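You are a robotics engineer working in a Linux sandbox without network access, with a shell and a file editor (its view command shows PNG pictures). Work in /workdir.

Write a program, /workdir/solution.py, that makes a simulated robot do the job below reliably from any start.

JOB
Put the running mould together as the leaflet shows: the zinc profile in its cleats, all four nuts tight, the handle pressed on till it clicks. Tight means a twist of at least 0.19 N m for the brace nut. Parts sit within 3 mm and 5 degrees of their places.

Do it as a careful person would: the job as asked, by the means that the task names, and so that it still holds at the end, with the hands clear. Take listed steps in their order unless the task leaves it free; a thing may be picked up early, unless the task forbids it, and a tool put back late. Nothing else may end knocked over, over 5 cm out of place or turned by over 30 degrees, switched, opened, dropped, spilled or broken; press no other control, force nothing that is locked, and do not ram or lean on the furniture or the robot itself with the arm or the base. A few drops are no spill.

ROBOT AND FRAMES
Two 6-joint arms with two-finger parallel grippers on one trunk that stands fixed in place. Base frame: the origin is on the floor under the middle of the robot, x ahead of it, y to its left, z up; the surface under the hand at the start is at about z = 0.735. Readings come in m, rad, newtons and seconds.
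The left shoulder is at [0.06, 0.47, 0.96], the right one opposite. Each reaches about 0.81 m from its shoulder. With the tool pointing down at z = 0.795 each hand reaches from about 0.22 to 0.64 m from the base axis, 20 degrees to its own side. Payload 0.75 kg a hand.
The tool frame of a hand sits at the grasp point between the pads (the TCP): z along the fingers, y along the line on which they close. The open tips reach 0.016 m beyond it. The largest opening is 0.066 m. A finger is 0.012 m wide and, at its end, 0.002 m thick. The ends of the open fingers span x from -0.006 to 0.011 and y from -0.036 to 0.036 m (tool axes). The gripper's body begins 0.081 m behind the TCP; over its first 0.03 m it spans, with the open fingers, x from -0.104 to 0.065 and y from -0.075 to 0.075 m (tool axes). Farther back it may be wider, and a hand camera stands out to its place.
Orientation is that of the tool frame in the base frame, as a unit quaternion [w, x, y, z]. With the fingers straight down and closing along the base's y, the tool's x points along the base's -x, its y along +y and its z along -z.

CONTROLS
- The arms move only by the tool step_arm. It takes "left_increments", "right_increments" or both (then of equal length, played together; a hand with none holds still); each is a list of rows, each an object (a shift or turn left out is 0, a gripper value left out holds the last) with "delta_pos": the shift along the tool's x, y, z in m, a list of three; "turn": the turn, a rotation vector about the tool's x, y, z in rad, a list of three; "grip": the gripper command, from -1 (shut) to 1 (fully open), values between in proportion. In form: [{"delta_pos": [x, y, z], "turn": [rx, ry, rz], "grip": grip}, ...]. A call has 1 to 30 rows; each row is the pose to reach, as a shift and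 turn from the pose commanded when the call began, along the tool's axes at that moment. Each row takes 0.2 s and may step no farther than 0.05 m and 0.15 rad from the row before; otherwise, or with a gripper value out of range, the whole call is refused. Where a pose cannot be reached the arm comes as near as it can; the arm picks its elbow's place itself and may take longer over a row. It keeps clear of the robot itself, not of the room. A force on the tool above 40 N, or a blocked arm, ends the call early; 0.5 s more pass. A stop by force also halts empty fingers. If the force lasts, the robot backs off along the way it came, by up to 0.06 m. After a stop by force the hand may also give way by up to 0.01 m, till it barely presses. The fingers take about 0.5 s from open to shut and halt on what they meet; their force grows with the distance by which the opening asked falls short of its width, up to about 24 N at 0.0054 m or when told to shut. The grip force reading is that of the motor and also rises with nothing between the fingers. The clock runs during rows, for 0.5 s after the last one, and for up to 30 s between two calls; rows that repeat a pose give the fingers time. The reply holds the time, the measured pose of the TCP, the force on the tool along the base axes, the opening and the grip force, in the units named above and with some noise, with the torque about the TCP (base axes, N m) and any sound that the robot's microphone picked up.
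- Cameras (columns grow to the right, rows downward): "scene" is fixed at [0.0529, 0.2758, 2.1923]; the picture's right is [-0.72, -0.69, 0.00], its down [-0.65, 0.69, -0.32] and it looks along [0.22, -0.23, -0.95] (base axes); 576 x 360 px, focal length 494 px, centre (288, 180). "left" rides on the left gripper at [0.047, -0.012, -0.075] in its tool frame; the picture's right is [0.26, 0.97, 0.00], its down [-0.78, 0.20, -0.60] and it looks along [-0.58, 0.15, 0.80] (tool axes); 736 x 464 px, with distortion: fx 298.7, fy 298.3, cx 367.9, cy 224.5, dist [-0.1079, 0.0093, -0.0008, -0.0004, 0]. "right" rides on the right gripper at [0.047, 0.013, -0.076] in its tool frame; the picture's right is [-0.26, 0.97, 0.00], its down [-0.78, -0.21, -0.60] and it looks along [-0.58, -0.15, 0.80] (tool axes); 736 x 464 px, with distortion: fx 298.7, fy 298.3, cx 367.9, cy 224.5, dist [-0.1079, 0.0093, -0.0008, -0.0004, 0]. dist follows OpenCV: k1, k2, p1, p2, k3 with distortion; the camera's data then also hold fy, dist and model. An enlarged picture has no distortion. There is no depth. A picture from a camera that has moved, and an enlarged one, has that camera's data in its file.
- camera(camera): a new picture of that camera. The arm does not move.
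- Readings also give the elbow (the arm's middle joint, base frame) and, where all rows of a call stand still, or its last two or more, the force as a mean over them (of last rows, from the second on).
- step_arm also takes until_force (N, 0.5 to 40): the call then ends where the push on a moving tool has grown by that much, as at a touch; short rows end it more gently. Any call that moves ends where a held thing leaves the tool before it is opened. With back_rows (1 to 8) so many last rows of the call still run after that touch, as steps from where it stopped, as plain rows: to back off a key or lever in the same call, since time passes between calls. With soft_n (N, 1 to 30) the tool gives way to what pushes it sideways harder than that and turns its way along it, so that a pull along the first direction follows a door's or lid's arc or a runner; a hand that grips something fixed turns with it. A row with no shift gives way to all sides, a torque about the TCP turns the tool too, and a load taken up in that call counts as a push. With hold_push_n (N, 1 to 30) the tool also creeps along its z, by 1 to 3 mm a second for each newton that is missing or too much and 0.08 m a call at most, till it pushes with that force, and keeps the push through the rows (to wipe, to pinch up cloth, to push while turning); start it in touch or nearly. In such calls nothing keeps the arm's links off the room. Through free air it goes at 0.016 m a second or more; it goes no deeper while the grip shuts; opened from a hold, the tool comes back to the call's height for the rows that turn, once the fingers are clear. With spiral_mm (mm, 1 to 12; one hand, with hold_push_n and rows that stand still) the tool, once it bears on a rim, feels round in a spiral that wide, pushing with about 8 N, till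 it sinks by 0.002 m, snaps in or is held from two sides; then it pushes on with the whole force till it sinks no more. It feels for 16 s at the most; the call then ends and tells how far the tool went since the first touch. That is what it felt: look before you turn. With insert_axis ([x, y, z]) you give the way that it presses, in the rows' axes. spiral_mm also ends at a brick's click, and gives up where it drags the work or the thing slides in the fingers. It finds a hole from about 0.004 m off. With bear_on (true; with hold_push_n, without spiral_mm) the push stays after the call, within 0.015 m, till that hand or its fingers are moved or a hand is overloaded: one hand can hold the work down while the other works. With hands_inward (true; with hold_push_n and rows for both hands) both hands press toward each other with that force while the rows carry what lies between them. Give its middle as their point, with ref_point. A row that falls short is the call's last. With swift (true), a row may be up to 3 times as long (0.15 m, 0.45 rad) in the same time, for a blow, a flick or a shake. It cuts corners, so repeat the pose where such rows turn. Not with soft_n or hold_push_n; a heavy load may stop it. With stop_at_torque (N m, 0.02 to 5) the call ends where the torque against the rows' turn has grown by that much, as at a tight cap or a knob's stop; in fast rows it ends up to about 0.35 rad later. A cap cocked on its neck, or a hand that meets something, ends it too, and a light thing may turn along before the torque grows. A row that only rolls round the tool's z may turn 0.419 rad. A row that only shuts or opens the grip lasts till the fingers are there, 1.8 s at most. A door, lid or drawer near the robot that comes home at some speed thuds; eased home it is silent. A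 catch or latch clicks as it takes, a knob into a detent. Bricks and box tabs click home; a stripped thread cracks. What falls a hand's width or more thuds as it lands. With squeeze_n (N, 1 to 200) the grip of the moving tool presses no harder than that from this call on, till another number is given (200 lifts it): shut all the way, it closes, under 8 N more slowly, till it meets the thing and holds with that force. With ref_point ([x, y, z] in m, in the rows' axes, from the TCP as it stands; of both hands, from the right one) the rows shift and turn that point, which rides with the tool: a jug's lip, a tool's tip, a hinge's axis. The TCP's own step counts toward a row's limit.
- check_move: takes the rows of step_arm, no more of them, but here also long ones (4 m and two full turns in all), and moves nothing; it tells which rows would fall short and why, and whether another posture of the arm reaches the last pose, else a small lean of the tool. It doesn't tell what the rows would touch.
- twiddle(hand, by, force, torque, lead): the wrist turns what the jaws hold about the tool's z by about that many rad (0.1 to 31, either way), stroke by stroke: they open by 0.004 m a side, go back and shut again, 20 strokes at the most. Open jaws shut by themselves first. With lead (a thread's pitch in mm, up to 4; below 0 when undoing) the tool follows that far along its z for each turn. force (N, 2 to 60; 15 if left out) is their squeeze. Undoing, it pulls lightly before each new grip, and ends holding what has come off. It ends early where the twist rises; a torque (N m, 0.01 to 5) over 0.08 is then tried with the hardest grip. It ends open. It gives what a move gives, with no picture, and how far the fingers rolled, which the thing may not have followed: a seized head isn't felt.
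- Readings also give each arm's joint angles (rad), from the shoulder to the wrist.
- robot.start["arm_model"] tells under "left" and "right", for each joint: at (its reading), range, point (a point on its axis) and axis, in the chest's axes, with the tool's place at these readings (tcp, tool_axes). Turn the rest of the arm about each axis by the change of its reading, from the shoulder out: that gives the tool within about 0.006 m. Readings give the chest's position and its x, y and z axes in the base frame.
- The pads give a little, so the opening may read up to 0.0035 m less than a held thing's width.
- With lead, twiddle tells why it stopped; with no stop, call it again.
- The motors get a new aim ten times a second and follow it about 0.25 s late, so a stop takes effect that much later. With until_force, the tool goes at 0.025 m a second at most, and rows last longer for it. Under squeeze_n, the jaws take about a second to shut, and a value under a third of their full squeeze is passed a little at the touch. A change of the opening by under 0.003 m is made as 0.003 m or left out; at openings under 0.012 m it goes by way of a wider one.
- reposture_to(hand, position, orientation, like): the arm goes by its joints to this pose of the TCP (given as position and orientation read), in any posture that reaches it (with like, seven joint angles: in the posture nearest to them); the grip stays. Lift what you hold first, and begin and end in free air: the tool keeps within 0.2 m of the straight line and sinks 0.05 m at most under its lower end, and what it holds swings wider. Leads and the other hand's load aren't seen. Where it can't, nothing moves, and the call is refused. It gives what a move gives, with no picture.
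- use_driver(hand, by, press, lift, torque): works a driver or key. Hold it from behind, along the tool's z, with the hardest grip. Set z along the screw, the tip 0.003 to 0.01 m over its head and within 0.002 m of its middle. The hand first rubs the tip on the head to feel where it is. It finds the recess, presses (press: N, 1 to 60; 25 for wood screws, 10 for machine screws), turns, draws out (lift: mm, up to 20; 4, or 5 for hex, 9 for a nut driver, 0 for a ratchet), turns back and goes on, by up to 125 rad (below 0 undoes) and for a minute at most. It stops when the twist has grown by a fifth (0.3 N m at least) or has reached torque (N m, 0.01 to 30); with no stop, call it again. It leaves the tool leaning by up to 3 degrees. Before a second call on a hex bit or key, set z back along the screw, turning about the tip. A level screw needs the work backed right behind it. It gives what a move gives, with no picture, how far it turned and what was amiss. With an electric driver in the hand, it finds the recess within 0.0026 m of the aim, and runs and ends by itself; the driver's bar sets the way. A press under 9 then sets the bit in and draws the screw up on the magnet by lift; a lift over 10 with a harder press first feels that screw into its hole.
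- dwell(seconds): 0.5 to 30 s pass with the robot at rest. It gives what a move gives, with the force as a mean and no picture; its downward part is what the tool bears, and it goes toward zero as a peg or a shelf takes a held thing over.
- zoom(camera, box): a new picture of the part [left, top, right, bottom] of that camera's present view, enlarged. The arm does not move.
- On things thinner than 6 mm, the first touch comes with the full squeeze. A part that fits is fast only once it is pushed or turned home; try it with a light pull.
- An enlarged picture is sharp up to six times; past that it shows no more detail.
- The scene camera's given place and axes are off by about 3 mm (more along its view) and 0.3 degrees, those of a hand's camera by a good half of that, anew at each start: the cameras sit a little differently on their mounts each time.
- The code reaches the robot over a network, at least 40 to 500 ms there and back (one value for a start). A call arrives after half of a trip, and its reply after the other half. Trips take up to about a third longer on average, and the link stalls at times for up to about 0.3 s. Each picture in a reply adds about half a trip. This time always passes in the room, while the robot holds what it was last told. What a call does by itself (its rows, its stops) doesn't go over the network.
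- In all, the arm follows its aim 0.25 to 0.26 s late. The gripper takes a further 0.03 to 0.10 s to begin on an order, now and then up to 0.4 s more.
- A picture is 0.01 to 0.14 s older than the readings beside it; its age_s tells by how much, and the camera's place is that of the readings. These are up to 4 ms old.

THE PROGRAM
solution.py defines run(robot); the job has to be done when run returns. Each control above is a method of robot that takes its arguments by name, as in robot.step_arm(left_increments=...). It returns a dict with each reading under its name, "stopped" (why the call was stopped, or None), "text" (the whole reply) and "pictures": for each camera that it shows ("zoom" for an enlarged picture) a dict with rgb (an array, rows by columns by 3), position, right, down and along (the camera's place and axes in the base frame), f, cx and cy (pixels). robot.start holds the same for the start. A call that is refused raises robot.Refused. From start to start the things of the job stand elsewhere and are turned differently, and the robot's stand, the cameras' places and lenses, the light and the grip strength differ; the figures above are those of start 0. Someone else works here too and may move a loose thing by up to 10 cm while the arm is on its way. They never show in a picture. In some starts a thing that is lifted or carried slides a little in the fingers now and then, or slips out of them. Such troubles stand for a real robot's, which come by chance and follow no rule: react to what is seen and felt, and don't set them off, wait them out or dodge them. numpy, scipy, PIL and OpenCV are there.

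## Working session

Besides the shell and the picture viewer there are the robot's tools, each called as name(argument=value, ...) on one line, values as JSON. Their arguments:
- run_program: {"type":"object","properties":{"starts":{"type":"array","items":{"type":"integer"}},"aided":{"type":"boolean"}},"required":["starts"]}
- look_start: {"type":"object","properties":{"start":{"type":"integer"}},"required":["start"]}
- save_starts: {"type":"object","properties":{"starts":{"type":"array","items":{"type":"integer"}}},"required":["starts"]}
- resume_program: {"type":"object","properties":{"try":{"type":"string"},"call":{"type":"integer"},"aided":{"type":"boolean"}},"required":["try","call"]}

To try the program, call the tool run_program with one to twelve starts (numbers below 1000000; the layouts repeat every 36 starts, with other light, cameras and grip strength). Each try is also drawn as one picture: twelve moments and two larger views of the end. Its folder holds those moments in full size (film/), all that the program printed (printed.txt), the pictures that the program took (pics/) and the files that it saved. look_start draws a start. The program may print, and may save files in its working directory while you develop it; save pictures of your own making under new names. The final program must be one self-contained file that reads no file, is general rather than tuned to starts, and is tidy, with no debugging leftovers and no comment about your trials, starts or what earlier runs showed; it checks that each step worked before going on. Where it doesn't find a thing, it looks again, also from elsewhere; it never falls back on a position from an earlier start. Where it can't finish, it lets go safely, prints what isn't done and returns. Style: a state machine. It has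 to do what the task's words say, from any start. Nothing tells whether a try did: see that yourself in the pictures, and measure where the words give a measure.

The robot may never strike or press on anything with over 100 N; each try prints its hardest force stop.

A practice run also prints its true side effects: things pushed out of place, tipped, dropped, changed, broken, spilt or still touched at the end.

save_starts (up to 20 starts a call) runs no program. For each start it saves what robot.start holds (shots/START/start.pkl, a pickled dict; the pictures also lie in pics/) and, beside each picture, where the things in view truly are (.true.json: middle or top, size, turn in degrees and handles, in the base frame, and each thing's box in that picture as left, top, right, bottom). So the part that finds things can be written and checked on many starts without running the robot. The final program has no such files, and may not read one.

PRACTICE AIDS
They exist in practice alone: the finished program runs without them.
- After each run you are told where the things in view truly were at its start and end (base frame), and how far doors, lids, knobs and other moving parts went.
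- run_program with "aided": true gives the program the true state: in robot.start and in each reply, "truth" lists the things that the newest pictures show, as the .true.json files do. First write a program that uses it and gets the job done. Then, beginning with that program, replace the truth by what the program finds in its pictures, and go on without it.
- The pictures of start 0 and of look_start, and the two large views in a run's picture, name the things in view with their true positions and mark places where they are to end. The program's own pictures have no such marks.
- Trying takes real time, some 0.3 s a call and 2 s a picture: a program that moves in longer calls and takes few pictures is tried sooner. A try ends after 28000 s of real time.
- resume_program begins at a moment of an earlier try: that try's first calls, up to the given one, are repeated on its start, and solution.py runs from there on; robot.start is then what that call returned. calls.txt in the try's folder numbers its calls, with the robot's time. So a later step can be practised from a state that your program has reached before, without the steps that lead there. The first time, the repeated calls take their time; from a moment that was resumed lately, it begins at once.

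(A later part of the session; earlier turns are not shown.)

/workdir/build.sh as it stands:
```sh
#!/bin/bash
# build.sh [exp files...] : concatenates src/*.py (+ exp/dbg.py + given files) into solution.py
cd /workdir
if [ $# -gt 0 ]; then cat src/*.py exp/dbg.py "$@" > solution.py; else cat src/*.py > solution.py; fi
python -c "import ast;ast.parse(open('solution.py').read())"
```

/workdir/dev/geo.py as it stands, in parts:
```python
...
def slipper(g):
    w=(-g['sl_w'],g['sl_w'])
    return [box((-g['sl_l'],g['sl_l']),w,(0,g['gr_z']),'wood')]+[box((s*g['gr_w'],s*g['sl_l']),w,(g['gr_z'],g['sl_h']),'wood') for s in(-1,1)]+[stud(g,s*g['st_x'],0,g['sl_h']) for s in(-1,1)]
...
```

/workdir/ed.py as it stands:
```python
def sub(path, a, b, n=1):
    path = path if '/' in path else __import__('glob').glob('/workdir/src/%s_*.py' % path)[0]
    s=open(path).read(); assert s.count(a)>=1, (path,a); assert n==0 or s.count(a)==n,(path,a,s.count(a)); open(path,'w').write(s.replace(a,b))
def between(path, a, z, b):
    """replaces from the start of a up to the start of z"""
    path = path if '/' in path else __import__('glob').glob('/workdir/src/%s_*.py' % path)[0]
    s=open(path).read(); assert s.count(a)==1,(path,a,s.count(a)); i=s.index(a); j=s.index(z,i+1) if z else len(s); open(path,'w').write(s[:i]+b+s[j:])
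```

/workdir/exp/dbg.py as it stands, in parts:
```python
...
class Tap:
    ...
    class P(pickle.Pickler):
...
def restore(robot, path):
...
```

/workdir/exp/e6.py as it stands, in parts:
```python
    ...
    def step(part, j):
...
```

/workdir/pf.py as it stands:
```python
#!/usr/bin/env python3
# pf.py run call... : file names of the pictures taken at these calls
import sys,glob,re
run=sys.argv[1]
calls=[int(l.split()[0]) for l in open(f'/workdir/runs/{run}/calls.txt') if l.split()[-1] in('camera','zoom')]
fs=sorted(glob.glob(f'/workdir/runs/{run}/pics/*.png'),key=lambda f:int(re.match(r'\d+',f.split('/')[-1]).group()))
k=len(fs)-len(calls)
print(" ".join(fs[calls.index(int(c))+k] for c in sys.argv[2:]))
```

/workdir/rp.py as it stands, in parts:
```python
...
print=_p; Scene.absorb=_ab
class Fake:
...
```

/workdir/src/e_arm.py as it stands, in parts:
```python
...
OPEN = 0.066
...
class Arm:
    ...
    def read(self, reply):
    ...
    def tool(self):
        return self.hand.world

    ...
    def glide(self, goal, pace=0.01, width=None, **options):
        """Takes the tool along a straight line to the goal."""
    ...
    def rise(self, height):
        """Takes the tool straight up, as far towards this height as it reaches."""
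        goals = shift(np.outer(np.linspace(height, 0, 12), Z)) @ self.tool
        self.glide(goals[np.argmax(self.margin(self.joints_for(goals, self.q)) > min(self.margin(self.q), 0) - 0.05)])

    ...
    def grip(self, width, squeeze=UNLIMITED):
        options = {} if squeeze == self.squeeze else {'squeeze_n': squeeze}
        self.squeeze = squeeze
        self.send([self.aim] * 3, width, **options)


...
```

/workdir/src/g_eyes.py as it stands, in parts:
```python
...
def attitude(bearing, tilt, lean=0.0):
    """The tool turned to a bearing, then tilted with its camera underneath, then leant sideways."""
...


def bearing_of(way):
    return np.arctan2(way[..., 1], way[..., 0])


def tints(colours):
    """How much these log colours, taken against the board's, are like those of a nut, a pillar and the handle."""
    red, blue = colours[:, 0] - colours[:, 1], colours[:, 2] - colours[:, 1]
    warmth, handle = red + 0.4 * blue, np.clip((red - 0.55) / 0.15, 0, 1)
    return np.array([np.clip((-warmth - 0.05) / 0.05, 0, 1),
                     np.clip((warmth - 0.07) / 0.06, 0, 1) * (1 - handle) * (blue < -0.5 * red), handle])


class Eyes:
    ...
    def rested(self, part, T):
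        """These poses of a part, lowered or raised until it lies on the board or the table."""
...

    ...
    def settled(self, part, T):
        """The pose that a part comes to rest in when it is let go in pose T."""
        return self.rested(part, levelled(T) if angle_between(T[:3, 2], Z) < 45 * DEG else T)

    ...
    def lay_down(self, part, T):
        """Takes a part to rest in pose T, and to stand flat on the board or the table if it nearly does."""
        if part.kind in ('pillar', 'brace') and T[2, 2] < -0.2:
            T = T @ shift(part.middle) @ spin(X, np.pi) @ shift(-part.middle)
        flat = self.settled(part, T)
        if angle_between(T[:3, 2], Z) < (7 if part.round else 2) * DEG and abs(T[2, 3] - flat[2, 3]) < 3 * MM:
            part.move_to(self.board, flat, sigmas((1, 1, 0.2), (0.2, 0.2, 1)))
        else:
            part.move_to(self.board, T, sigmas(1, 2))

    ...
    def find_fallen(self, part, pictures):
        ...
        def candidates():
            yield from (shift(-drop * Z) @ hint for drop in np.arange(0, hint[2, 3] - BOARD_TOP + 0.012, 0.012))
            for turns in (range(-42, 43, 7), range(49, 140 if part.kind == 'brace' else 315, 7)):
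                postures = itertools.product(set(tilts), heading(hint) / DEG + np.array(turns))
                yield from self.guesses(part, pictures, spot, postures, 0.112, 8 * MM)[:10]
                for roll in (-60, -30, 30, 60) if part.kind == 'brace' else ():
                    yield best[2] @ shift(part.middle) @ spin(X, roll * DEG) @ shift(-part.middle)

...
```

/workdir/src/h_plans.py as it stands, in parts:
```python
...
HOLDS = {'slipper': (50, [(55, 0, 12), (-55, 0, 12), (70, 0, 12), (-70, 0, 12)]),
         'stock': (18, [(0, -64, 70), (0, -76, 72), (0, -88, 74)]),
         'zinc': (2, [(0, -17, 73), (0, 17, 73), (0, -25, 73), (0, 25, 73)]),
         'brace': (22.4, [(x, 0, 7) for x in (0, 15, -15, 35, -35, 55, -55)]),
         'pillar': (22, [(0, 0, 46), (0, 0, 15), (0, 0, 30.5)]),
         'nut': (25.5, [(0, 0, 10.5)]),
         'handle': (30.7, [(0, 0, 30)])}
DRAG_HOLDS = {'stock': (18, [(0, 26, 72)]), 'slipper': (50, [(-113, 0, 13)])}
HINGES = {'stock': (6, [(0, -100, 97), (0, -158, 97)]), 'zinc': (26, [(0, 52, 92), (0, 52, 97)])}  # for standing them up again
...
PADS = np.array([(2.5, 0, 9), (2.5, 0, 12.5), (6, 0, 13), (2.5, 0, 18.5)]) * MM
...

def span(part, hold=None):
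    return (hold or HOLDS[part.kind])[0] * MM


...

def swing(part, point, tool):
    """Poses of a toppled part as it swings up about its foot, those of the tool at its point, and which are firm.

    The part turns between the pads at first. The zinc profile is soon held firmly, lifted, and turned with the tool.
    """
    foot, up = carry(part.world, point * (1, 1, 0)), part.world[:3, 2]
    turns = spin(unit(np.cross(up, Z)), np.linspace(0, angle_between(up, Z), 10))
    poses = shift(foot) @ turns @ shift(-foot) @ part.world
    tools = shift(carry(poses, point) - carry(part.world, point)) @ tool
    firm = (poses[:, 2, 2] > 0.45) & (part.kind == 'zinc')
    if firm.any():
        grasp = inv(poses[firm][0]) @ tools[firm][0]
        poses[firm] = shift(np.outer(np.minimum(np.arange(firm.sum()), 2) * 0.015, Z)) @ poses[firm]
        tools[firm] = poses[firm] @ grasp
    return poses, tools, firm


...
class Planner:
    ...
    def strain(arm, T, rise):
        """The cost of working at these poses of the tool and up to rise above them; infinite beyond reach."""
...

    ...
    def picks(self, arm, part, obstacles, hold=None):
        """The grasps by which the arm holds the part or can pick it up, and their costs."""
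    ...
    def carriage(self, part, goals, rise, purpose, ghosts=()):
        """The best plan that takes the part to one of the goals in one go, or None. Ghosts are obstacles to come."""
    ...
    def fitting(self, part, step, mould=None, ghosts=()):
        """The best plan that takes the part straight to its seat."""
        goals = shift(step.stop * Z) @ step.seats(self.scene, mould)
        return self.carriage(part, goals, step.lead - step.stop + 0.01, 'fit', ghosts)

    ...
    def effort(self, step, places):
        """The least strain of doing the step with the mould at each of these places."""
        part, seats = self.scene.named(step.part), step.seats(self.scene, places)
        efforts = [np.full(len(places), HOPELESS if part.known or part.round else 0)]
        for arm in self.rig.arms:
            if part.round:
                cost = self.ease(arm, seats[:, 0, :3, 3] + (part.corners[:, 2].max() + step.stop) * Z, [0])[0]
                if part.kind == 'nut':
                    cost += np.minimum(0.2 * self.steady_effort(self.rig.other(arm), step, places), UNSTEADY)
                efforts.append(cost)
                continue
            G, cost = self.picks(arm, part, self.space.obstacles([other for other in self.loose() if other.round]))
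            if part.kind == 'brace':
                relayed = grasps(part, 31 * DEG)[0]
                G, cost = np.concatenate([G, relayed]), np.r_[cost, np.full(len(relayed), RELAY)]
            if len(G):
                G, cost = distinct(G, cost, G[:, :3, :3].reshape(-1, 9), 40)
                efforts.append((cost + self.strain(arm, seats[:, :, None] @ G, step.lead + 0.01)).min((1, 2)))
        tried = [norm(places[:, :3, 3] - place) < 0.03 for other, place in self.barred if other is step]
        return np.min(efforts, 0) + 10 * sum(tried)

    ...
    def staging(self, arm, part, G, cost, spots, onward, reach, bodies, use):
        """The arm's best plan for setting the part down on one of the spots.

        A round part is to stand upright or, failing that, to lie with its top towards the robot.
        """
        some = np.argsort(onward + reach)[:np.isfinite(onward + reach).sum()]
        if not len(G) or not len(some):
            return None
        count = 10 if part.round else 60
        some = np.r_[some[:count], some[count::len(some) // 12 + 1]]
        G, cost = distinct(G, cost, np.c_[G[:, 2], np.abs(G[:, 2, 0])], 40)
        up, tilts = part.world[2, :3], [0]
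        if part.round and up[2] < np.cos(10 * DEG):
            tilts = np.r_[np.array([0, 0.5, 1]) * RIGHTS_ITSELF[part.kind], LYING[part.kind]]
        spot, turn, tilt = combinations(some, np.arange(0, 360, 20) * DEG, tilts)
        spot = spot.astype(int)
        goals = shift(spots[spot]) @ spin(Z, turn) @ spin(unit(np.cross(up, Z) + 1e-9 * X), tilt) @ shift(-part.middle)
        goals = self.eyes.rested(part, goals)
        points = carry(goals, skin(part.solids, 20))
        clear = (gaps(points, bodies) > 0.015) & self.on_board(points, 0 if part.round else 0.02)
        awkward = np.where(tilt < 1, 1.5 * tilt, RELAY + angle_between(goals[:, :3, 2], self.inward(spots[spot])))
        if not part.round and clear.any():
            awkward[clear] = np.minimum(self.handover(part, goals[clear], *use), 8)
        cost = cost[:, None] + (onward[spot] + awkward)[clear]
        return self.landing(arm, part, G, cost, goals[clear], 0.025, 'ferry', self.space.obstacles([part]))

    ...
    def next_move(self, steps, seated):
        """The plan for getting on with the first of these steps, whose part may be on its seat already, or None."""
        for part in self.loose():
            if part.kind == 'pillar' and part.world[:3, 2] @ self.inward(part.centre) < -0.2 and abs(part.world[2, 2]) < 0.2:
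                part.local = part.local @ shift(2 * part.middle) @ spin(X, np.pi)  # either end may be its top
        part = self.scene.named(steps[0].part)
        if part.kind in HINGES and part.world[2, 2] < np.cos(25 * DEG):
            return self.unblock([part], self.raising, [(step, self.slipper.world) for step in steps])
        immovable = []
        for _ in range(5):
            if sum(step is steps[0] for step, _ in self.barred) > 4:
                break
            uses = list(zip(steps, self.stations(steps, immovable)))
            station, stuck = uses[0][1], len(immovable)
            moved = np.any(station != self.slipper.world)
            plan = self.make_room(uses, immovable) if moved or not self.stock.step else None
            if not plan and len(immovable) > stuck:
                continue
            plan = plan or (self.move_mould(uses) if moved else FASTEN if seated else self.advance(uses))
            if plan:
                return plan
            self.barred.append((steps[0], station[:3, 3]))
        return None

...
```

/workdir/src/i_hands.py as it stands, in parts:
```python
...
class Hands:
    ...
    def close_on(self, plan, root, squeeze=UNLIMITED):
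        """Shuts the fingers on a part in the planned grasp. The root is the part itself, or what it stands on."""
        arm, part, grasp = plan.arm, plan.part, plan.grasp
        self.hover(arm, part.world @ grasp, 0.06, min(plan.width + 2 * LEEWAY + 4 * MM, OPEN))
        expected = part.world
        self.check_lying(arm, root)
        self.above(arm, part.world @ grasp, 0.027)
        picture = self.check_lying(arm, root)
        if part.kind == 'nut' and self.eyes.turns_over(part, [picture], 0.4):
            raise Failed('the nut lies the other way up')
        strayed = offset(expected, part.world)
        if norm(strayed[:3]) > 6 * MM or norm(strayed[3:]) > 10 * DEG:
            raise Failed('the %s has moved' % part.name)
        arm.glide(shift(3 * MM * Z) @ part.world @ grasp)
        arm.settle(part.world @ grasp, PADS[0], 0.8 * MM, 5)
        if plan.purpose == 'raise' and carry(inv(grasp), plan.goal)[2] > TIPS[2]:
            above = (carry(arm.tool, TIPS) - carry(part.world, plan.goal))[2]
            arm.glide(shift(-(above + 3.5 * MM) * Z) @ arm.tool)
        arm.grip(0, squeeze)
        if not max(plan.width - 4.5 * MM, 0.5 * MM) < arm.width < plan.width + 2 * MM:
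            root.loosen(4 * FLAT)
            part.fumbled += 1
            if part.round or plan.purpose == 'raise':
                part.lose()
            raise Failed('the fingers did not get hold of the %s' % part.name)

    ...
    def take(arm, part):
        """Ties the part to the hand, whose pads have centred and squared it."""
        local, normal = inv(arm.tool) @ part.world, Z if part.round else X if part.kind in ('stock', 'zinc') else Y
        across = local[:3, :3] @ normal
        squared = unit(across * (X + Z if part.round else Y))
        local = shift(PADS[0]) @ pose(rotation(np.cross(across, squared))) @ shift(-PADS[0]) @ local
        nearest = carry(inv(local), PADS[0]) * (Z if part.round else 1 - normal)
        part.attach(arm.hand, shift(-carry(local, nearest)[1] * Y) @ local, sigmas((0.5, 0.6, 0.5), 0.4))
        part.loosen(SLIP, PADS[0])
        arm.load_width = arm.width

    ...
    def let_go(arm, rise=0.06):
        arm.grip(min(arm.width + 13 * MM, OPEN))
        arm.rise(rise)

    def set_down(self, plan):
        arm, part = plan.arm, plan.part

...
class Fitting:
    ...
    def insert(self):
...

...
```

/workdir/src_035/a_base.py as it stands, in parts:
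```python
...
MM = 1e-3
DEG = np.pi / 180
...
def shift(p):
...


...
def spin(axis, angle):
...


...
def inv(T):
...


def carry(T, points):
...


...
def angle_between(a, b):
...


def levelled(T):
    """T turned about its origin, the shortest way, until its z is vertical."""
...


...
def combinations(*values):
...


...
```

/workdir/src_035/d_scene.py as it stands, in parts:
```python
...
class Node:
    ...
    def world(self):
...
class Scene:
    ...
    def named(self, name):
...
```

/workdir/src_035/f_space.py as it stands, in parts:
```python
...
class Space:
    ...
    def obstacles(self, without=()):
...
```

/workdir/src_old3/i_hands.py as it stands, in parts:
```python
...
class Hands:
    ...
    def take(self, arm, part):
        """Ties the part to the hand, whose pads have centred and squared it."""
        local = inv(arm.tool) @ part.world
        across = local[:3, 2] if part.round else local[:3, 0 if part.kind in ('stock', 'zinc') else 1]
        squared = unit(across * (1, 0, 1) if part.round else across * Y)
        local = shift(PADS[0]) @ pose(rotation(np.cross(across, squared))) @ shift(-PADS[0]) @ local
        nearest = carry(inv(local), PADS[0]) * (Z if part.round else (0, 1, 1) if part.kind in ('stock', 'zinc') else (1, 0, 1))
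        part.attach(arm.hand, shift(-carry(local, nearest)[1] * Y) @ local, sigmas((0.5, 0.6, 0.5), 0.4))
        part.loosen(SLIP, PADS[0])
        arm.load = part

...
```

```bash
cd /workdir && cat src/j_job.py; cat /tmp/b.py
```

```text
# ---------------------------------------------------------------- the job

def kit_scene():
    scene = Scene()
    for name, kind, shape, count in (
            ('board', 'board', board_shape(), 1), ('leaflet', 'leaflet', leaflet_shape(), 1),
            ('slipper', 'slipper', slipper_shape(), 1), ('stock', 'stock', stock_shape(), 1),
            ('zinc', 'zinc', zinc_shape(), 1), ('long brace', 'brace', brace_shape(93.5), 1),
            ('short brace', 'brace', brace_shape(70.7), 1), ('pillar', 'pillar', pillar_shape(), 2),
            ('nut', 'nut', nut_shape(), 4), ('handle', 'handle', handle_shape(), 1)):
        for _ in range(count):
            scene.add(name, kind, shape)
    return scene


class Job:
    """The state machine. Each state is a method that gives the next one; a failure leads to 'recover'."""

    SETBACKS = 18

    def __init__(self, robot):
        self.scene = kit_scene()
        self.rig = Rig(robot, self.scene)
        self.space = Space(self.rig, self.scene)
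        self.eyes = Eyes(self.rig, self.scene, self.space)
        self.planner = Planner(self.rig, self.scene, self.space, self.eyes)
        self.hands = Hands(self.rig, self.scene, self.space, self.eyes)
        self.steps, self.done = leaflet_steps(), []
        self.plan = self.fitting = None
        self.setbacks, self.failures, self.searches = 0, 0, 0
        self.eyes.lay_out_kit()

    def run(self):
        state = self.choose
        while state:
            try:
                state = state()
            except (Failed, self.rig.robot.Refused) as trouble:
                print('Setback in %s: %s' % (state.__name__, trouble))
                self.setbacks += 1
                self.failures += 1
                if self.setbacks < self.SETBACKS:
                    state = self.recover
                else:
                    state = self.give_up if self.setbacks < self.SETBACKS + 3 else self.report

    # ------------------------------------------------------------ finding the parts

    def survey(self):
        eyes, leaflet = self.eyes, self.scene.named('leaflet')
        if self.setbacks:
            self.space.park()
        for arm in self.rig.arms:
            arm.forget()
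        eyes.find_board()
        pictures = eyes.survey()
        eyes.slide_to_fit(leaflet, pictures, eyes.board.world @ shift((0.26, 0, -9 * MM)), 0.12, 15 * DEG)
        for part in self.planner.loose():
            if not part.held and not any((self.scene.fit(picture, part) or 0) >= SEEN for picture in pictures):
                part.lose()
        unseen = eyes.search(pictures)
        for _ in range(6):
            if eyes.missing() and len(unseen):
                crowded = np.argmax([np.sum(norm(unseen - point) < 0.04) for point in unseen[::10]])
                point = unseen[::10][crowded]
                unseen = unseen[norm(unseen - point) > 0.08]
                eyes.search(eyes.look_around(point, 0.25, ((10, 40), (35, -30))))
        return self.choose

    def search(self):
        """Looks for what is missing: first around where it was last, then everywhere, from new sides each time."""
        eyes = self.eyes
        self.searches += 1
        for part in eyes.missing():
            if not part.known and part.local[2, 3] > 0:
                point = np.r_[part.centre[:2], BOARD_TOP]
                pictures = eyes.look_around(point, 0.33, ((15, 25), (35, -35), (35, 70)))
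                eyes.search(pictures)
                if eyes.lose_knocked([other for other in self.planner.loose() if other is not part], pictures):
                    eyes.search(pictures)
        if eyes.missing():
            eyes.search(eyes.survey(40 * (-1) ** self.searches * self.searches ** 0.5))
        return self.choose

    # ------------------------------------------------------------ moving the parts

    def choose(self):
        planner, fitting = self.planner, self.fitting
        if not planner.board.known:
            return self.survey
        if not self.steps:
            return self.inspect
        if fitting and not fitting.part.step and planner.slipper.known:
            return self.check
        missing, step = self.eyes.missing(), self.steps[0]
        needed = not planner.slipper.known or not (fitting or any(part.name == step.part for part in planner.loose()))
        if missing and self.searches < (3 if needed else 1):
            return self.search
        if needed:
            print('Not found: the %s' % (step.part if planner.slipper.known else 'slipper'))
            return self.give_up
        if self.failures >= 3:
            planner.barred.append((step, planner.slipper.place))
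            self.failures = 0
        held = next((arm.load for arm in self.rig.arms if arm.load), None)
        self.plan = planner.onward(held, self.steps) if held else planner.next_move(self.steps, bool(fitting))
        if not self.plan:
            print('There is no way to get on with %s' % step.name)
            return self.give_up
        if self.plan is FASTEN:
            return self.tighten if step.part == 'nut' else self.press
        if held:
            return self.fit if self.plan.purpose == 'fit' else self.set_down
        return {'slide': self.slide, 'raise': self.stand_up}.get(self.plan.purpose, self.pick)

    def pick(self):
        plan = self.plan
        self.space.park(but=plan.arm)
        self.hands.pick(plan)
        self.plan = (self.planner.fitting(plan.part, self.steps[0]) if plan.purpose == 'fit' else
                     self.planner.carriage(plan.part, plan.goal[None], 0.025, 'ferry'))
        if not self.plan:
            raise Failed('the %s sits badly in the fingers' % plan.part.name)
        return self.fit if plan.purpose == 'fit' else self.set_down

    def stand_up(self):
        self.space.park(but=self.plan.arm)
        self.hands.stand_up(self.plan)
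        return self.choose

    def set_down(self):
        self.space.park(but=self.plan.arm)
        if self.plan.purpose == 'back':
            fitting = Fitting(self.hands, self.plan, ZINC_BACK)
            fitting.approach()
            fitting.insert()
            fitting.release()
            fitting.rest()
        else:
            self.hands.set_down(self.plan)
        return self.choose

    def slide(self):
        self.space.park(but=self.plan.arm)
        self.hands.slide(self.plan)
        return self.choose

    def fit(self):
        self.space.park(but=self.plan.arm)
        fitting = Fitting(self.hands, self.plan, self.steps[0])
        fitting.approach()
        self.fitting = fitting
        fitting.insert()
        fitting.release()
        return self.check

    # ------------------------------------------------------------ making sure, and making fast

    def check(self):
        """Makes sure that the part has come to rest on its seat."""
        fitting, step = self.fitting, self.steps[0]
        height = fitting.rest()
        if height is None:
            self.fitting = None
            raise Failed('the %s is not on its seat' % step.part)
        fitting.part.step = step
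        return self.choose if step.part in ('nut', 'handle') or height > 2 * MM else self.tick

    def tighten(self):
        nut = self.fitting.part
        arm, T, hold = self.planner.upright(nut.centre + 0.0115 * Z, 0.04, [], steadied=True)
        self.space.park(but=arm)
        tightening = Tightening(self.fitting, arm)
        tightening.start(T, hold)
        while not tightening.stroke():
            if self.fitting.turned > tightening.LONGEST_RUN:
                nut.step = self.fitting = None
                nut.lose()
                raise Failed('the nut does not take the thread')
        self.hands.let_go(arm, 0.035)
        tightening.observe()
        if hold:
            self.hands.let_go(hold.arm)
        if self.fitting.turned < tightening.LEAST_RUN:
            raise Failed('the nut binds above the brace')
        return self.tick

    def press(self):
        fitting, part = self.fitting, self.fitting.part
        point = np.array(PRESS_POINTS[part.kind]) * MM
        arm, T, _ = self.planner.upright(carry(part.world, point) + TIPS[2] * Z, 0, self.space.obstacles([part]))

        def touching():
            return pose(T[:3, :3], carry(part.world, point) - T[:3, :3] @ TIPS)

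        self.space.park(but=arm)
        self.hands.hover(arm, touching(), 0.035, 0)
        fitting.arm, fitting.spotter = arm, self.eyes.watch_from_side(arm, fitting.mouth, [arm.joints_for(T)])
        fitting.shake_mould(2)
        self.hands.check_mould([fitting.spotter, arm])
        self.hands.press(arm, touching, (15, 22, 30) if part.kind == 'handle' else (8,))
        arm.grip(OPEN)
        height = fitting.rest()
        if height is None or height > 2 * MM or (part.kind == 'handle' and not fitting.clicked):
            raise Failed('the %s is not pressed home' % part.name)
        return self.tick

    def tick(self):
        print('Done: %s' % self.steps[0].name)
        self.done.append(self.fitting)
        self.steps, self.fitting = self.steps[1:], None
        self.failures = self.searches = 0
        return self.choose

    def inspect(self):
        """A last look at the whole mould from several sides."""
        slipper = self.planner.slipper
        slipper.loosen(2 * FLAT)
        for fitting in self.done:
            fitting.part.loosen(sigmas(0.7, 0.5))
        point = carry(slipper.world, np.array([0, -60, 60]) * MM)
        looks = [self.eyes.look(arm) for arm in self.eyes.views(point, 0.25, ((50, 15), (35, -40), (35, 60)))]
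        for fitting in (fitting for fitting in self.done if fitting.part.kind in ('zinc', 'nut', 'handle')):
            seen = any((shares.get(fitting.part) or 0) > SURE for _, shares in looks)
            if (not seen and fitting.rest() is None) or norm(fitting.misses()).max() > 3 * MM:
                print('Not confirmed in the last look: %s' % fitting.step.name)
        self.space.park()
        return self.report

    # ------------------------------------------------------------ when something has gone wrong

    def free_hands(self):
        """Lets go of all that is not being carried, and lifts the hands that are down among the parts."""
        for arm in self.rig.arms:
            if not arm.load and arm.width < OPEN - 13 * MM:
                arm.grip(arm.width + 13 * MM)
            if arm.tool[2, 3] < BOARD_TOP + 0.16:
                arm.rise(0.05)

    def recover(self):
        fitting = self.fitting
        if fitting and fitting.part.held and fitting.height() < fitting.step.lead - fitting.step.bite:
            fitting.release()
        self.free_hands()
        self.searches = 0
        if fitting:
            fitting.part.step = None
            self.fitting = None if fitting.part.held else fitting
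        return self.choose

    def give_up(self):
        """Sets down what is still in the hands, and takes them out of the way."""
        self.free_hands()
        for arm in self.rig.arms:
            if arm.load:
                self.plan = self.planner.put_away(arm.load, self.steps)
                if self.plan:
                    self.set_down()
        self.space.park()
        return self.report

    def report(self):
        for step in self.steps:
            print('Not done: %s' % step.name)
        if not self.steps:
            print('The running mould is together.')


def run(robot):
    Job(robot).run()
import sys; exec(open('/workdir/rp.py').read())
job=restore(Fake({}), '/workdir/runs/045_start128/cp444_choose.pkl'); P=job.planner; sc=job.scene
b=sc.named('long brace'); print(b.known, b.centre/MM, (inv(P.slipper.world)@b.world).round(3), P.slipper.place)
for arm in job.rig.arms:
    G,cost=grasps(b); c=cost+P.strain(arm,b.world@G,.035); ok=np.isfinite(c)
    room=job.space.room(arm,arm.joints_for(b.world@G[ok]),span(b)+2*LEEWAY,job.space.obstacles(),far=.012)
    room2=job.space.room(arm,arm.joints_for(b.world@G[ok]),span(b)+2*4*MM,job.space.obstacles(),far=.012)
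    print(arm.side,len(G),ok.sum(),np.sort(room)[-5:]/MM,np.sort(room2)[-5:]/MM, len(P.picks(arm,b,job.space.obstacles())[0]))
for n,j,p in thaw('045_start128',[440,442,444]):
    for a,c in zip(j.scene.parts,sc.parts):
        if c is b: a.attach(j.eyes.board,b.local,sigmas(.1,.1)); a.known=True
    overlay(p,j.scene,'/tmp/o%d.jpg'%n)
```

```bash
cd /workdir && cp -r src src_045 && cat ed.py && cat > /tmp/e.py <<'EOF'
import sys; sys.path.insert(0,'/workdir')
from ed import *
sub('h', """DRAG_HOLDS = {""", """EDGE_HOLD = (10, [(x, 5.5, 5) for x in (0, 15, -15, 35, -35, 55, -55)])  # for a brace that stands on its edge
DRAG_HOLDS = {""")
between('h', "def span(part, hold=None):", "def swing(", '''def on_edge(part):
    return part.kind == 'brace' and abs(part.world[2, 1]) > np.sin(40 * DEG)


def usual_hold(part):
    return EDGE_HOLD if on_edge(part) else HOLDS[part.kind]


def span(part, hold=None):
    return (hold or usual_hold(part))[0] * MM


def grasps(part, steepest=np.pi, hold=None):
    """Poses of the tool in the part's frame that close level, and the cost of each."""
    points, up = np.array((hold or usual_hold(part))[1]) * MM, part.world[2, :3]
    hinged, side = hold in HINGES.values(), np.sign(up[1]) * on_edge(part)
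    if not part.round:
        bearings = np.array([90, -90] if part.kind in ('stock', 'zinc') and not hinged else [0, 180]) * DEG
    elif abs(up[2]) > np.cos(10 * DEG):
        bearings = np.arange(0, 360, 15) * DEG
    else:
        bearings = bearing_of(up) + np.array([0, 180]) * DEG
    pitches = np.arange(-180, 180, 7.5) * DEG
    pitches = pitches[np.abs(pitches) <= steepest]
    pads = range(4 if hinged else 3 if part.kind in ('nut', 'brace') and len(bearings) == 2 else 2)
    point, pad, bearing, pitch = combinations(range(len(points)), pads, bearings, pitches)
    G = shift(points[point.astype(int)] * (1, side or 1, 1)) @ spin(X, -side * np.pi / 2)
    G = G @ attitude(bearing, pitch) @ shift(-PADS[pad.astype(int)])
    downward = G[:, :3, 2] @ up < -0.2
    return G[downward], (0.1 * point + 0.15 * pad ** 3)[downward]


''')
sub('h', """        return self.carriage(part, goals, step.lead - step.stop + 0.01, 'fit', ghosts)""",
"""        return None if on_edge(part) else self.carriage(part, goals, step.lead - step.stop + 0.01, 'fit', ghosts)""")
sub('h', """        A round part is to stand upright or, failing that, to lie with its top towards the robot.
""", """        A round part is to stand upright or, failing that, to lie with its top towards the robot.
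        A brace that is on its edge is leant so far that it falls flat.
""")
sub('h', """        up, tilts = part.world[2, :3], [0]
""", """        up, tilts = part.world[2, :3], [44 * DEG, 136 * DEG] if on_edge(part) else [0]
        up = np.sign(up) * Y if on_edge(part) else up
""")
sub('h', """        if not part.round and clear.any():
""", """        if on_edge(part):
            awkward[:] = 0
        elif not part.round and clear.any():
""")
sub('h', """            if part.kind == 'brace':
                relayed""", """            if on_edge(part):
                return np.zeros(len(places))
            if part.kind == 'brace':
                relayed""")
sub('g', """        return self.rested(part, levelled(T) if angle_between(T[:3, 2], Z) < 45 * DEG else T)""",
"""        if part.kind == 'brace' and T[2, 2] < 0:
            T = end_for_end(part, T)
        return self.rested(part, levelled(T) if angle_between(T[:3, 2], Z) < 50 * DEG else T)""")
sub('g', """            T = T @ shift(part.middle) @ spin(X, np.pi) @ shift(-part.middle)
        flat""", """            T = end_for_end(part, T)
        flat""")
sub('g', """def tints(colours):""", '''def end_for_end(part, T):
    return T @ shift(part.middle) @ spin(X, np.pi) @ shift(-part.middle)


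def tints(colours):''')
sub('h', """                part.local = part.local @ shift(2 * part.middle) @ spin(X, np.pi)  # either end may be its top""",
"""                part.local = end_for_end(part, part.local)  # either end may be its top""")
sub('i', """        local, normal = inv(arm.tool) @ part.world, Z if part.round else X if part.kind in ('stock', 'zinc') else Y
""", """        local = inv(arm.tool) @ part.world
        normal = Z if part.round or on_edge(part) else X if part.kind in ('stock', 'zinc') else Y
""")
sub('i', """        nearest = carry(inv(local), PADS[0]) * (Z if part.round else 1 - normal)
""", """        nearest = carry(inv(local), PADS[0]) * (Z if part.round else 1 - normal) + on_edge(part) * part.middle * Z
""")
EOF
python /tmp/e.py && ./build.sh exp/job.py && cat > /tmp/b.py <<'EOF'
import sys,time; exec(open('/workdir/rp.py').read())
job=restore(Fake({}), '/workdir/runs/045_start128/cp444_choose.pkl'); P=job.planner; sc=job.scene
b=sc.named('long brace'); print(b.known, b.centre/MM, (inv(P.slipper.world)@b.world).round(3), P.slipper.place)
for arm in job.rig.arms:
    G,cost=grasps(b); c=cost+P.strain(arm,b.world@G,.035); ok=np.isfinite(c)
    print(arm.side,len(G),ok.sum(), len(P.picks(arm,b,job.space.obstacles())[0]))
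t=time.time(); p=P.next_move(job.steps,False); print(time.time()-t, p and (p.cost,p.arm.side,p.part.name,p.purpose,p.width,(b.world@p.grasp).round(3),(p.goal@p.grasp).round(3),p.goal.round(3)))
EOF
OMP_NUM_THREADS=1 python /tmp/b.py
```

```text
def sub(path, a, b, n=1):
    path = path if '/' in path else __import__('glob').glob('/workdir/src/%s_*.py' % path)[0]
    s=open(path).read(); assert s.count(a)>=1, (path,a); assert n==0 or s.count(a)==n,(path,a,s.count(a)); open(path,'w').write(s.replace(a,b))
def between(path, a, z, b):
    """replaces from the start of a up to the start of z"""
    path = path if '/' in path else __import__('glob').glob('/workdir/src/%s_*.py' % path)[0]
    s=open(path).read(); assert s.count(a)==1,(path,a,s.count(a)); i=s.index(a); j=s.index(z,i+1) if z else len(s); open(path,'w').write(s[:i]+b+s[j:])
True [430.1  95.6 778.3] [[-0.1 -0.   1.   0.1]
 [ 1.  -0.   0.1  0. ]
 [ 0.   1.   0.   0. ]
 [ 0.   0.   0.   1. ]] [0.3 0.1 0.7]
left 882 572 131
right 882 233 67
10.770028591156006 (np.float64(3.6517200609400886), 'right', 'long brace', 'ferry', 0.01, array([[-0.1,  1. , -0. ,  0.4],
       [ 0.9,  0.1,  0.4,  0. ],
       [ 0.4,  0. , -0.9,  0.8],
       [ 0. ,  0. ,  0. ,  1. ]]), array([[ 1. ,  0.2,  0.1,  0.3],
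       [ 0.1, -0.7,  0.8, -0.3],
       [ 0.3, -0.7, -0.6,  0.8],
       [ 0. ,  0. ,  0. ,  1. ]]), array([[ 0.9,  0.2,  0.2,  0.4],
       [ 0.3, -0.7, -0.7, -0.3],
       [ 0. ,  0.7, -0.7,  0.8],
       [ 0. ,  0. ,  0. ,  1. ]]))
```

```bash
cd /workdir && sed -i 's/^MOST_CALLS = .*/MOST_CALLS = 160/' exp/job.py && grep -n MOST_CALLS exp/dbg.py && ./build.sh exp/job.py
```

```text
32:            if s.made > MOST_CALLS: raise RuntimeError('too many calls')
```

resume_program(try="032_start128", call=437, aided=true)

```text
start 128: the program ran to its end; ended at 962 s after 161 calls; force stops 0; side effects: none; picture: runs/046_start128/film.png
truly, at the start (base frame, m): stock middle [0.486, -0.21, 0.797], turned -90.0 degrees; zinc profile middle [0.406, -0.185, 0.795], turned -90.0 degrees; pillar middle [0.276, 0.503, 0.774], turned 78.0 degrees; long brace middle [0.495, 0.41, 0.757], turned -89.0 degrees; pillar middle [0.579, 0.278, 0.774], turned -108.0 degrees; short brace middle [0.435, 0.41, 0.757], turned -92.0 degrees; brace nut middle [0.336, 0.336, 0.752], turned -154.0 degrees; brace nut middle [0.317, 0.459, 0.752], turned -31.0 degrees; brace nut middle [0.358, -0.166, 0.752], turned 124.0 degrees; brace nut middle [0.458, 0.036, 0.752], turned -134.0 degrees; red handle middle [0.359, -0.078, 0.758], turned -1.0 degrees; running mould work board middle [0.4, 0.11, 0.749], turned -90.0 degrees; slipper middle [0.395, 0.18, 0.797], turned -90.0 degrees; leaflet middle [0.723, 0.027, 0.868], turned -94.0 degrees
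truly, at the end (base frame, m): stock middle [0.338, 0.065, 0.797], turned -90.0 degrees; zinc profile middle [0.331, 0.035, 0.8], turned -90.0 degrees; pillar middle [0.442, 0.134, 0.798], turned -165.0 degrees; long brace middle [0.367, -0.332, 0.755], turned -160.0 degrees; pillar middle [0.243, 0.134, 0.798], turned -67.0 degrees; short brace middle [0.435, 0.41, 0.757], turned -92.0 degrees; brace nut middle [0.336, 0.336, 0.752], turned -154.0 degrees; brace nut middle [0.317, 0.459, 0.752], turned -31.0 degrees; brace nut middle [0.358, -0.166, 0.752], turned 124.0 degrees; brace nut middle [0.559, 0.42, 0.752], turned -140.0 degrees; red handle middle [0.32, 0.539, 0.758], turned -70.0 degrees
Setback in pick: the fingers did not get hold of the long brace
Setback in pick: the long brace has moved
Setback in pick: the fingers did not get hold of the long brace
Setback in pick: the fingers did not get hold of the long brace
Setback in pick: the fingers did not get hold of the long brace
CRASH cap
```

```bash
cd /workdir && cut -c1-220 runs/046_start128/log.txt | grep -v '^\[' | head -80; ls runs/046_start128 | head -60
```

```text
RESUME 032_start128/cp437_search
== search call 437 t 664 cpu 1
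   [440] NEWPLACE stock [335.  19. 797.] -90.0 0
   [440] NEWPLACE zinc profile [328. -11. 800.] -90.0 0
   [440] NEWPLACE pillar [440.  90. 798.] -168.0 0
   [440] NEWPLACE long brace [423.  91. 779.] -86.0 90
   [440] NEWPLACE pillar [238.  88. 798.] -68.0 0
   [440] NEWPLACE short brace [435. 410. 757.] -92.0 0
   [440] NEWPLACE brace nut [336. 336. 752.] -154.0 0
   [440] NEWPLACE brace nut [317. 459. 752.] -31.0 0
   [440] NEWPLACE brace nut [ 358. -166.  752.] 124.0 0
   [440] NEWPLACE brace nut [559. 420. 752.] -140.0 0
   [440] NEWPLACE slipper [339.  89. 797.] -89.0 0
   [440] NEWPLACE running mould work board [400. 110. 749.] -90.0 0
   [440] NEWPLACE leaflet [723.  27. 868.] -94.0 0
      pic 440 l f298 boar:0.94 slip:0.87 stoc:0.87 zinc:0.79 leaf:1.00 shor:0.81 nut:0.85 nut:0.86
      pic 442 l f298 boar:0.96 slip:0.80 stoc:0.87 zinc:0.23 pill:0.95 pill:0.76 leaf:1.00
   [444] NEWPLACE red handle [320. 539. 758.] -70.0 81
      pic 444 l f298 boar:0.85 slip:0.84 stoc:0.86 zinc:0.87 pill:0.96 leaf:0.96 nut:0.96 hand:0.70 nut:0.91 nut:0.93
    board [405.7 114.  749. ] tilt 0
    leaflet [707.9  32.9 869.8] tilt 0
    slipper [345.   92.9 797. ] tilt 0
    stock [341.8  23.  797. ] tilt 0
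    zinc [334.6  -7.  799.4] tilt 0
    long brace [430.1  95.7 778.3] tilt 88
    short brace [440.1 414.4 757.7] tilt 0
    pillar [444.7  94.6 798.6] tilt 0
    pillar [243.9  91.6 797.5] tilt 0
    nut [564.3 424.9 752.9] tilt 0
    nut [ 363.5 -162.1  751.6] tilt 1
    nut [321.9 463.  752.1] tilt 1
    nut [341.4 340.1 752.1] tilt 1
    handle [324.8 542.9 759. ] tilt 81
== choose call 444 t 676 cpu 21
   PLAN ferry long brace by right cost 3.7 from [425.1  95.3 778.2] tilt 88 to [ 365.4 -312.8  759.5] slants 24 50 w 27.0
== pick call 444 t 676 cpu 29
      pic 448 r f298 boar:1.00 slip:0.79 stoc:0.87 zinc:0.69 pill:0.23 pill:1.00 leaf:1.00 long:1.00 nut:0.85
      pic 450 r f298 boar:0.93 slip:0.82 stoc:0.87 zinc:0.86 pill:0.23 pill:1.00 leaf:1.00 long:0.95 nut:0.80
   grip 457 w 9.3 tips [434.1  44.  777.4] f [-2.7 -1.7  0. ]
   closed pick 457 13.0 9.3
      pic 459 r f298 boar:0.96 slip:0.84 stoc:0.89 zinc:0.87 pill:0.23 pill:1.00 leaf:0.93 long:0.87
   PLAN ferry long brace by right cost 1.9 from [425.3  93.1 822.8] tilt 90 to [ 365.4 -312.8  759.5] slants 22 50 w 9.0
== set_down call 459 t 728 cpu 30
      pic 463 r f298 boar:0.83 slip:0.87 stoc:0.92 zinc:0.73 pill:0.85 long:1.00 shor:0.95 nut:0.83
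      pic 466 r f298 boar:0.85 slip:0.86 stoc:0.93 pill:0.97 long:1.00 shor:0.97 nut:0.86
      pic 473 r f298 boar:0.94 slip:0.85 stoc:0.90 zinc:0.51 pill:0.81 pill:0.74 long:0.47 shor:0.96 nut:0.89
== choose call 473 t 751 cpu 32
   PLAN fit long brace by right cost 0.5 from [ 366.8 -315.8  744.6] tilt 0 to [295.1  13.  828.6] slants 0 0 w 22.0
== pick call 473 t 751 cpu 34
      pic 477 r f298 boar:0.70 slip:1.00 stoc:1.00 long:0.47 leaf:0.61 nut:0.65
      pic 479 r f298 boar:0.68 long:0.49 leaf:0.57
   grip 482 w 8.7 tips [ 367.4 -315.9  748.9] f [-2.6 -2.3  3.6]
   at 482 close_on:2112 < g:2860 < pick:2116 < pick:2582
Setback in pick: the fingers did not get hold of the long brace
== recover call 482 t 770 cpu 34
== choose call 485 t 776 cpu 35
   PLAN fit long brace by right cost 0.7 from [ 367.7 -315.8  744.7] tilt 0 to [295.   13.  828.6] slants 0 0 w 21.7
== pick call 485 t 776 cpu 36
      pic 488 r f298 boar:0.70 slip:1.00 stoc:1.00 long:0.58 leaf:0.68 nut:0.85
      pic 490 r f298 boar:0.68 long:0.50 leaf:0.51 nut:0.84
   at 490 close_on:2100 < g:2860 < pick:2116 < pick:2582
Setback in pick: the long brace has moved
== recover call 490 t 783 cpu 37
== choose call 493 t 789 cpu 37
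   PLAN slide stock by left cost 0.0 from [345.4  92.8 744.7] tilt 0 to [345.3 123.7 744.6] slants 0 0 w 39.1
== slide call 493 t 789 cpu 39
      pic 497 l f298 boar:1.00 slip:0.92 stoc:0.83 pill:0.64 pill:0.98 hand:0.82 nut:0.90 nut:0.92
      pic 499 l f298 boar:1.00 slip:0.98 stoc:0.94 pill:0.93 pill:0.96 nut:0.91 hand:0.75 nut:0.96
   grip 502 w 17.4 tips [345.6 118.6 809.7] f [-2.5 -0.9  5.4]
   closed slide 502 17.4 55.8
   [504] NEWPLACE zinc profile [328.  17. 800.] -90.0 0
      pic 504 l f298 boar:0.99 slip:0.86 stoc:0.84 pill:0.23 pill:0.94 nut:0.93 hand:0.76 nut:0.91
== choose call 506 t 813 cpu 40
   PLAN slide stock by left cost 0.0 from [345.  120.7 744.9] tilt 0 to [345.1  48.7 744.7] slants 0 0 w 30.4
== slide call 506 t 813 cpu 42
      pic 509 l f298 boar:1.00 slip:0.94 stoc:0.89 pill:0.23 pill:0.92 hand:0.81 nut:0.92 nut:0.93
      pic 511 l f298 boar:1.00 slip:0.97 stoc:0.92 pill:0.23 pill:0.93 nut:0.86 hand:0.82 nut:0.95
   grip 514 w 17.4 tips [345.1 147.1 809.4] f [ 1.4 -0.9  8.4]
   closed slide 514 17.4 55.8
      pic 516 l f298 boar:0.99 slip:0.90 stoc:0.47 pill:0.99 pill:0.98 nut:0.95 hand:0.73 nut:0.90
calls.txt
cp437_search.pkl
cp444_choose.pkl
cp459_set_down.pkl
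cp473_choose.pkl
cp482_recover.pkl
cp485_choose.pkl
cp490_recover.pkl
cp493_choose.pkl
cp506_choose.pkl
cp522_choose.pkl
cp532_recover.pkl
cp535_choose.pkl
cp547_recover.pkl
cp550_choose.pkl
cp558_recover.pkl
cp560_choose.pkl
cp579_choose.pkl
cp593_choose.pkl
film
film.png
frames.pkl
log.txt
o0440.jpg
o0442.jpg
o0444.jpg
o0448.jpg
o0450.jpg
o0459.jpg
o0463.jpg
o0466.jpg
o0473.jpg
o0477.jpg
o0479.jpg
o0488.jpg
o0490.jpg
o0497.jpg
o0499.jpg
o0504.jpg
o0509.jpg
o0511.jpg
o0516.jpg
o0518.jpg
o0520.jpg
o0526.jpg
o0528.jpg
o0538.jpg
o0540.jpg
o0553.jpg
o0555.jpg
o0564.jpg
o0566.jpg
o0573.jpg
o0575.jpg
o0577.jpg
o0582.jpg
o0584.jpg
o0591.jpg
o0597.jpg
pics
```

View /workdir/runs/046_start128/film.png

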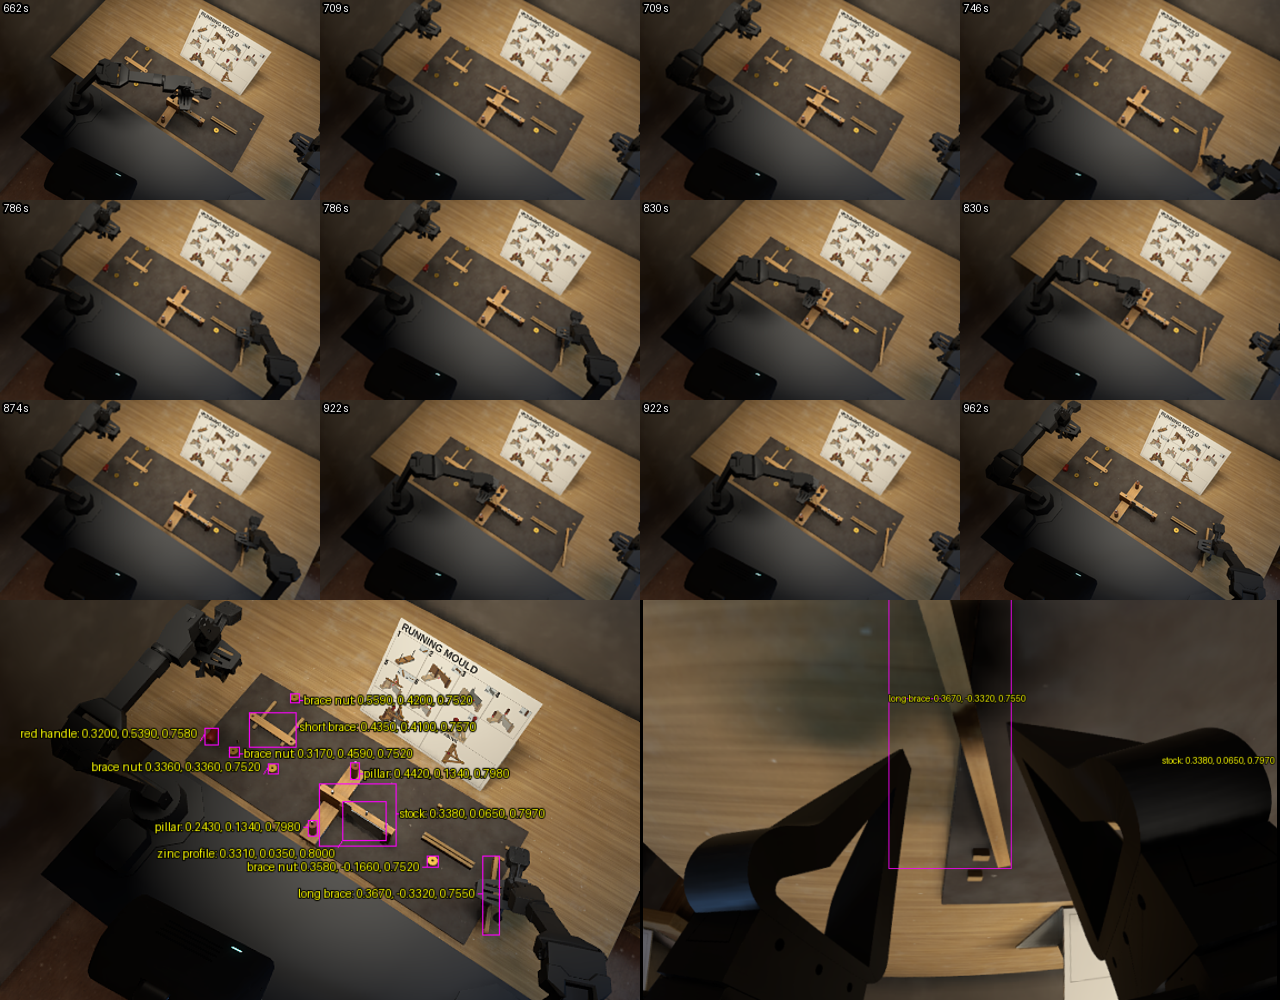

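```bash
cd /workdir && cat > /tmp/e.py <<'EOF'
import sys; sys.path.insert(0,'/workdir')
from ed import *
sub('i', """        arm.grip(min(arm.width + 13 * MM, OPEN))
        arm.rise(rise)
""", """        arm.grip(min(arm.width + 13 * MM, OPEN))
        if abs(arm.tool[2, 1]) > 0.5:  # a finger is under the part
            arm.glide(arm.tool @ shift(-0.03 * Z))
        arm.rise(rise)
""")
sub('i', """            if part.round or plan.purpose == 'raise':
""", """            if part.round or part.kind == 'brace' or plan.purpose == 'raise':
""")
sub('g', """for roll in (-60, -30, 30, 60) if""", """for roll in (-60, -30, 30, 60, 90) if""")
EOF
python /tmp/e.py && sed -i 's/^MOST_CALLS = .*/MOST_CALLS = 100/' exp/job.py && ./build.sh exp/job.py
```

```text
(no output)
```

resume_program(try="032_start128", call=437, aided=true)

```text
start 128: the program ran to its end; ended at 879 s after 101 calls; force stops 0; side effects: horse brace1 is still touched; picture: runs/047_start128/film.png
truly, at the start (base frame, m): stock middle [0.486, -0.21, 0.797], turned -90.0 degrees; zinc profile middle [0.406, -0.185, 0.795], turned -90.0 degrees; pillar middle [0.276, 0.503, 0.774], turned 78.0 degrees; long brace middle [0.495, 0.41, 0.757], turned -89.0 degrees; pillar middle [0.579, 0.278, 0.774], turned -108.0 degrees; short brace middle [0.435, 0.41, 0.757], turned -92.0 degrees; brace nut middle [0.336, 0.336, 0.752], turned -154.0 degrees; brace nut middle [0.317, 0.459, 0.752], turned -31.0 degrees; brace nut middle [0.358, -0.166, 0.752], turned 124.0 degrees; brace nut middle [0.458, 0.036, 0.752], turned -134.0 degrees; red handle middle [0.359, -0.078, 0.758], turned -1.0 degrees; running mould work board middle [0.4, 0.11, 0.749], turned -90.0 degrees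; slipper middle [0.395, 0.18, 0.797], turned -90.0 degrees; leaflet middle [0.723, 0.027, 0.868], turned -94.0 degrees
truly, at the end (base frame, m): stock middle [0.335, 0.019, 0.797], turned -90.0 degrees; zinc profile middle [0.328, -0.011, 0.8], turned -90.0 degrees; pillar middle [0.44, 0.09, 0.798], turned -168.0 degrees; long brace middle [0.29, 0.011, 0.834], turned -57.0 degrees; pillar middle [0.238, 0.088, 0.798], turned -68.0 degrees; short brace middle [0.437, 0.409, 0.805], turned -92.0 degrees; brace nut middle [0.336, 0.336, 0.752], turned -154.0 degrees; brace nut middle [0.317, 0.459, 0.752], turned -31.0 degrees; brace nut middle [0.358, -0.166, 0.752], turned 124.0 degrees; brace nut middle [0.559, 0.42, 0.752], turned -140.0 degrees; red handle middle [0.32, 0.539, 0.758], turned -70.0 degrees; running mould work board middle [0.4, 0.11, 0.749], turned -90.0 degrees; slipper middle [0.339, 0.089, 0.797], turned -89.0 degrees
Setback in pick: the long brace slipped out of the fingers
CRASH cap
```

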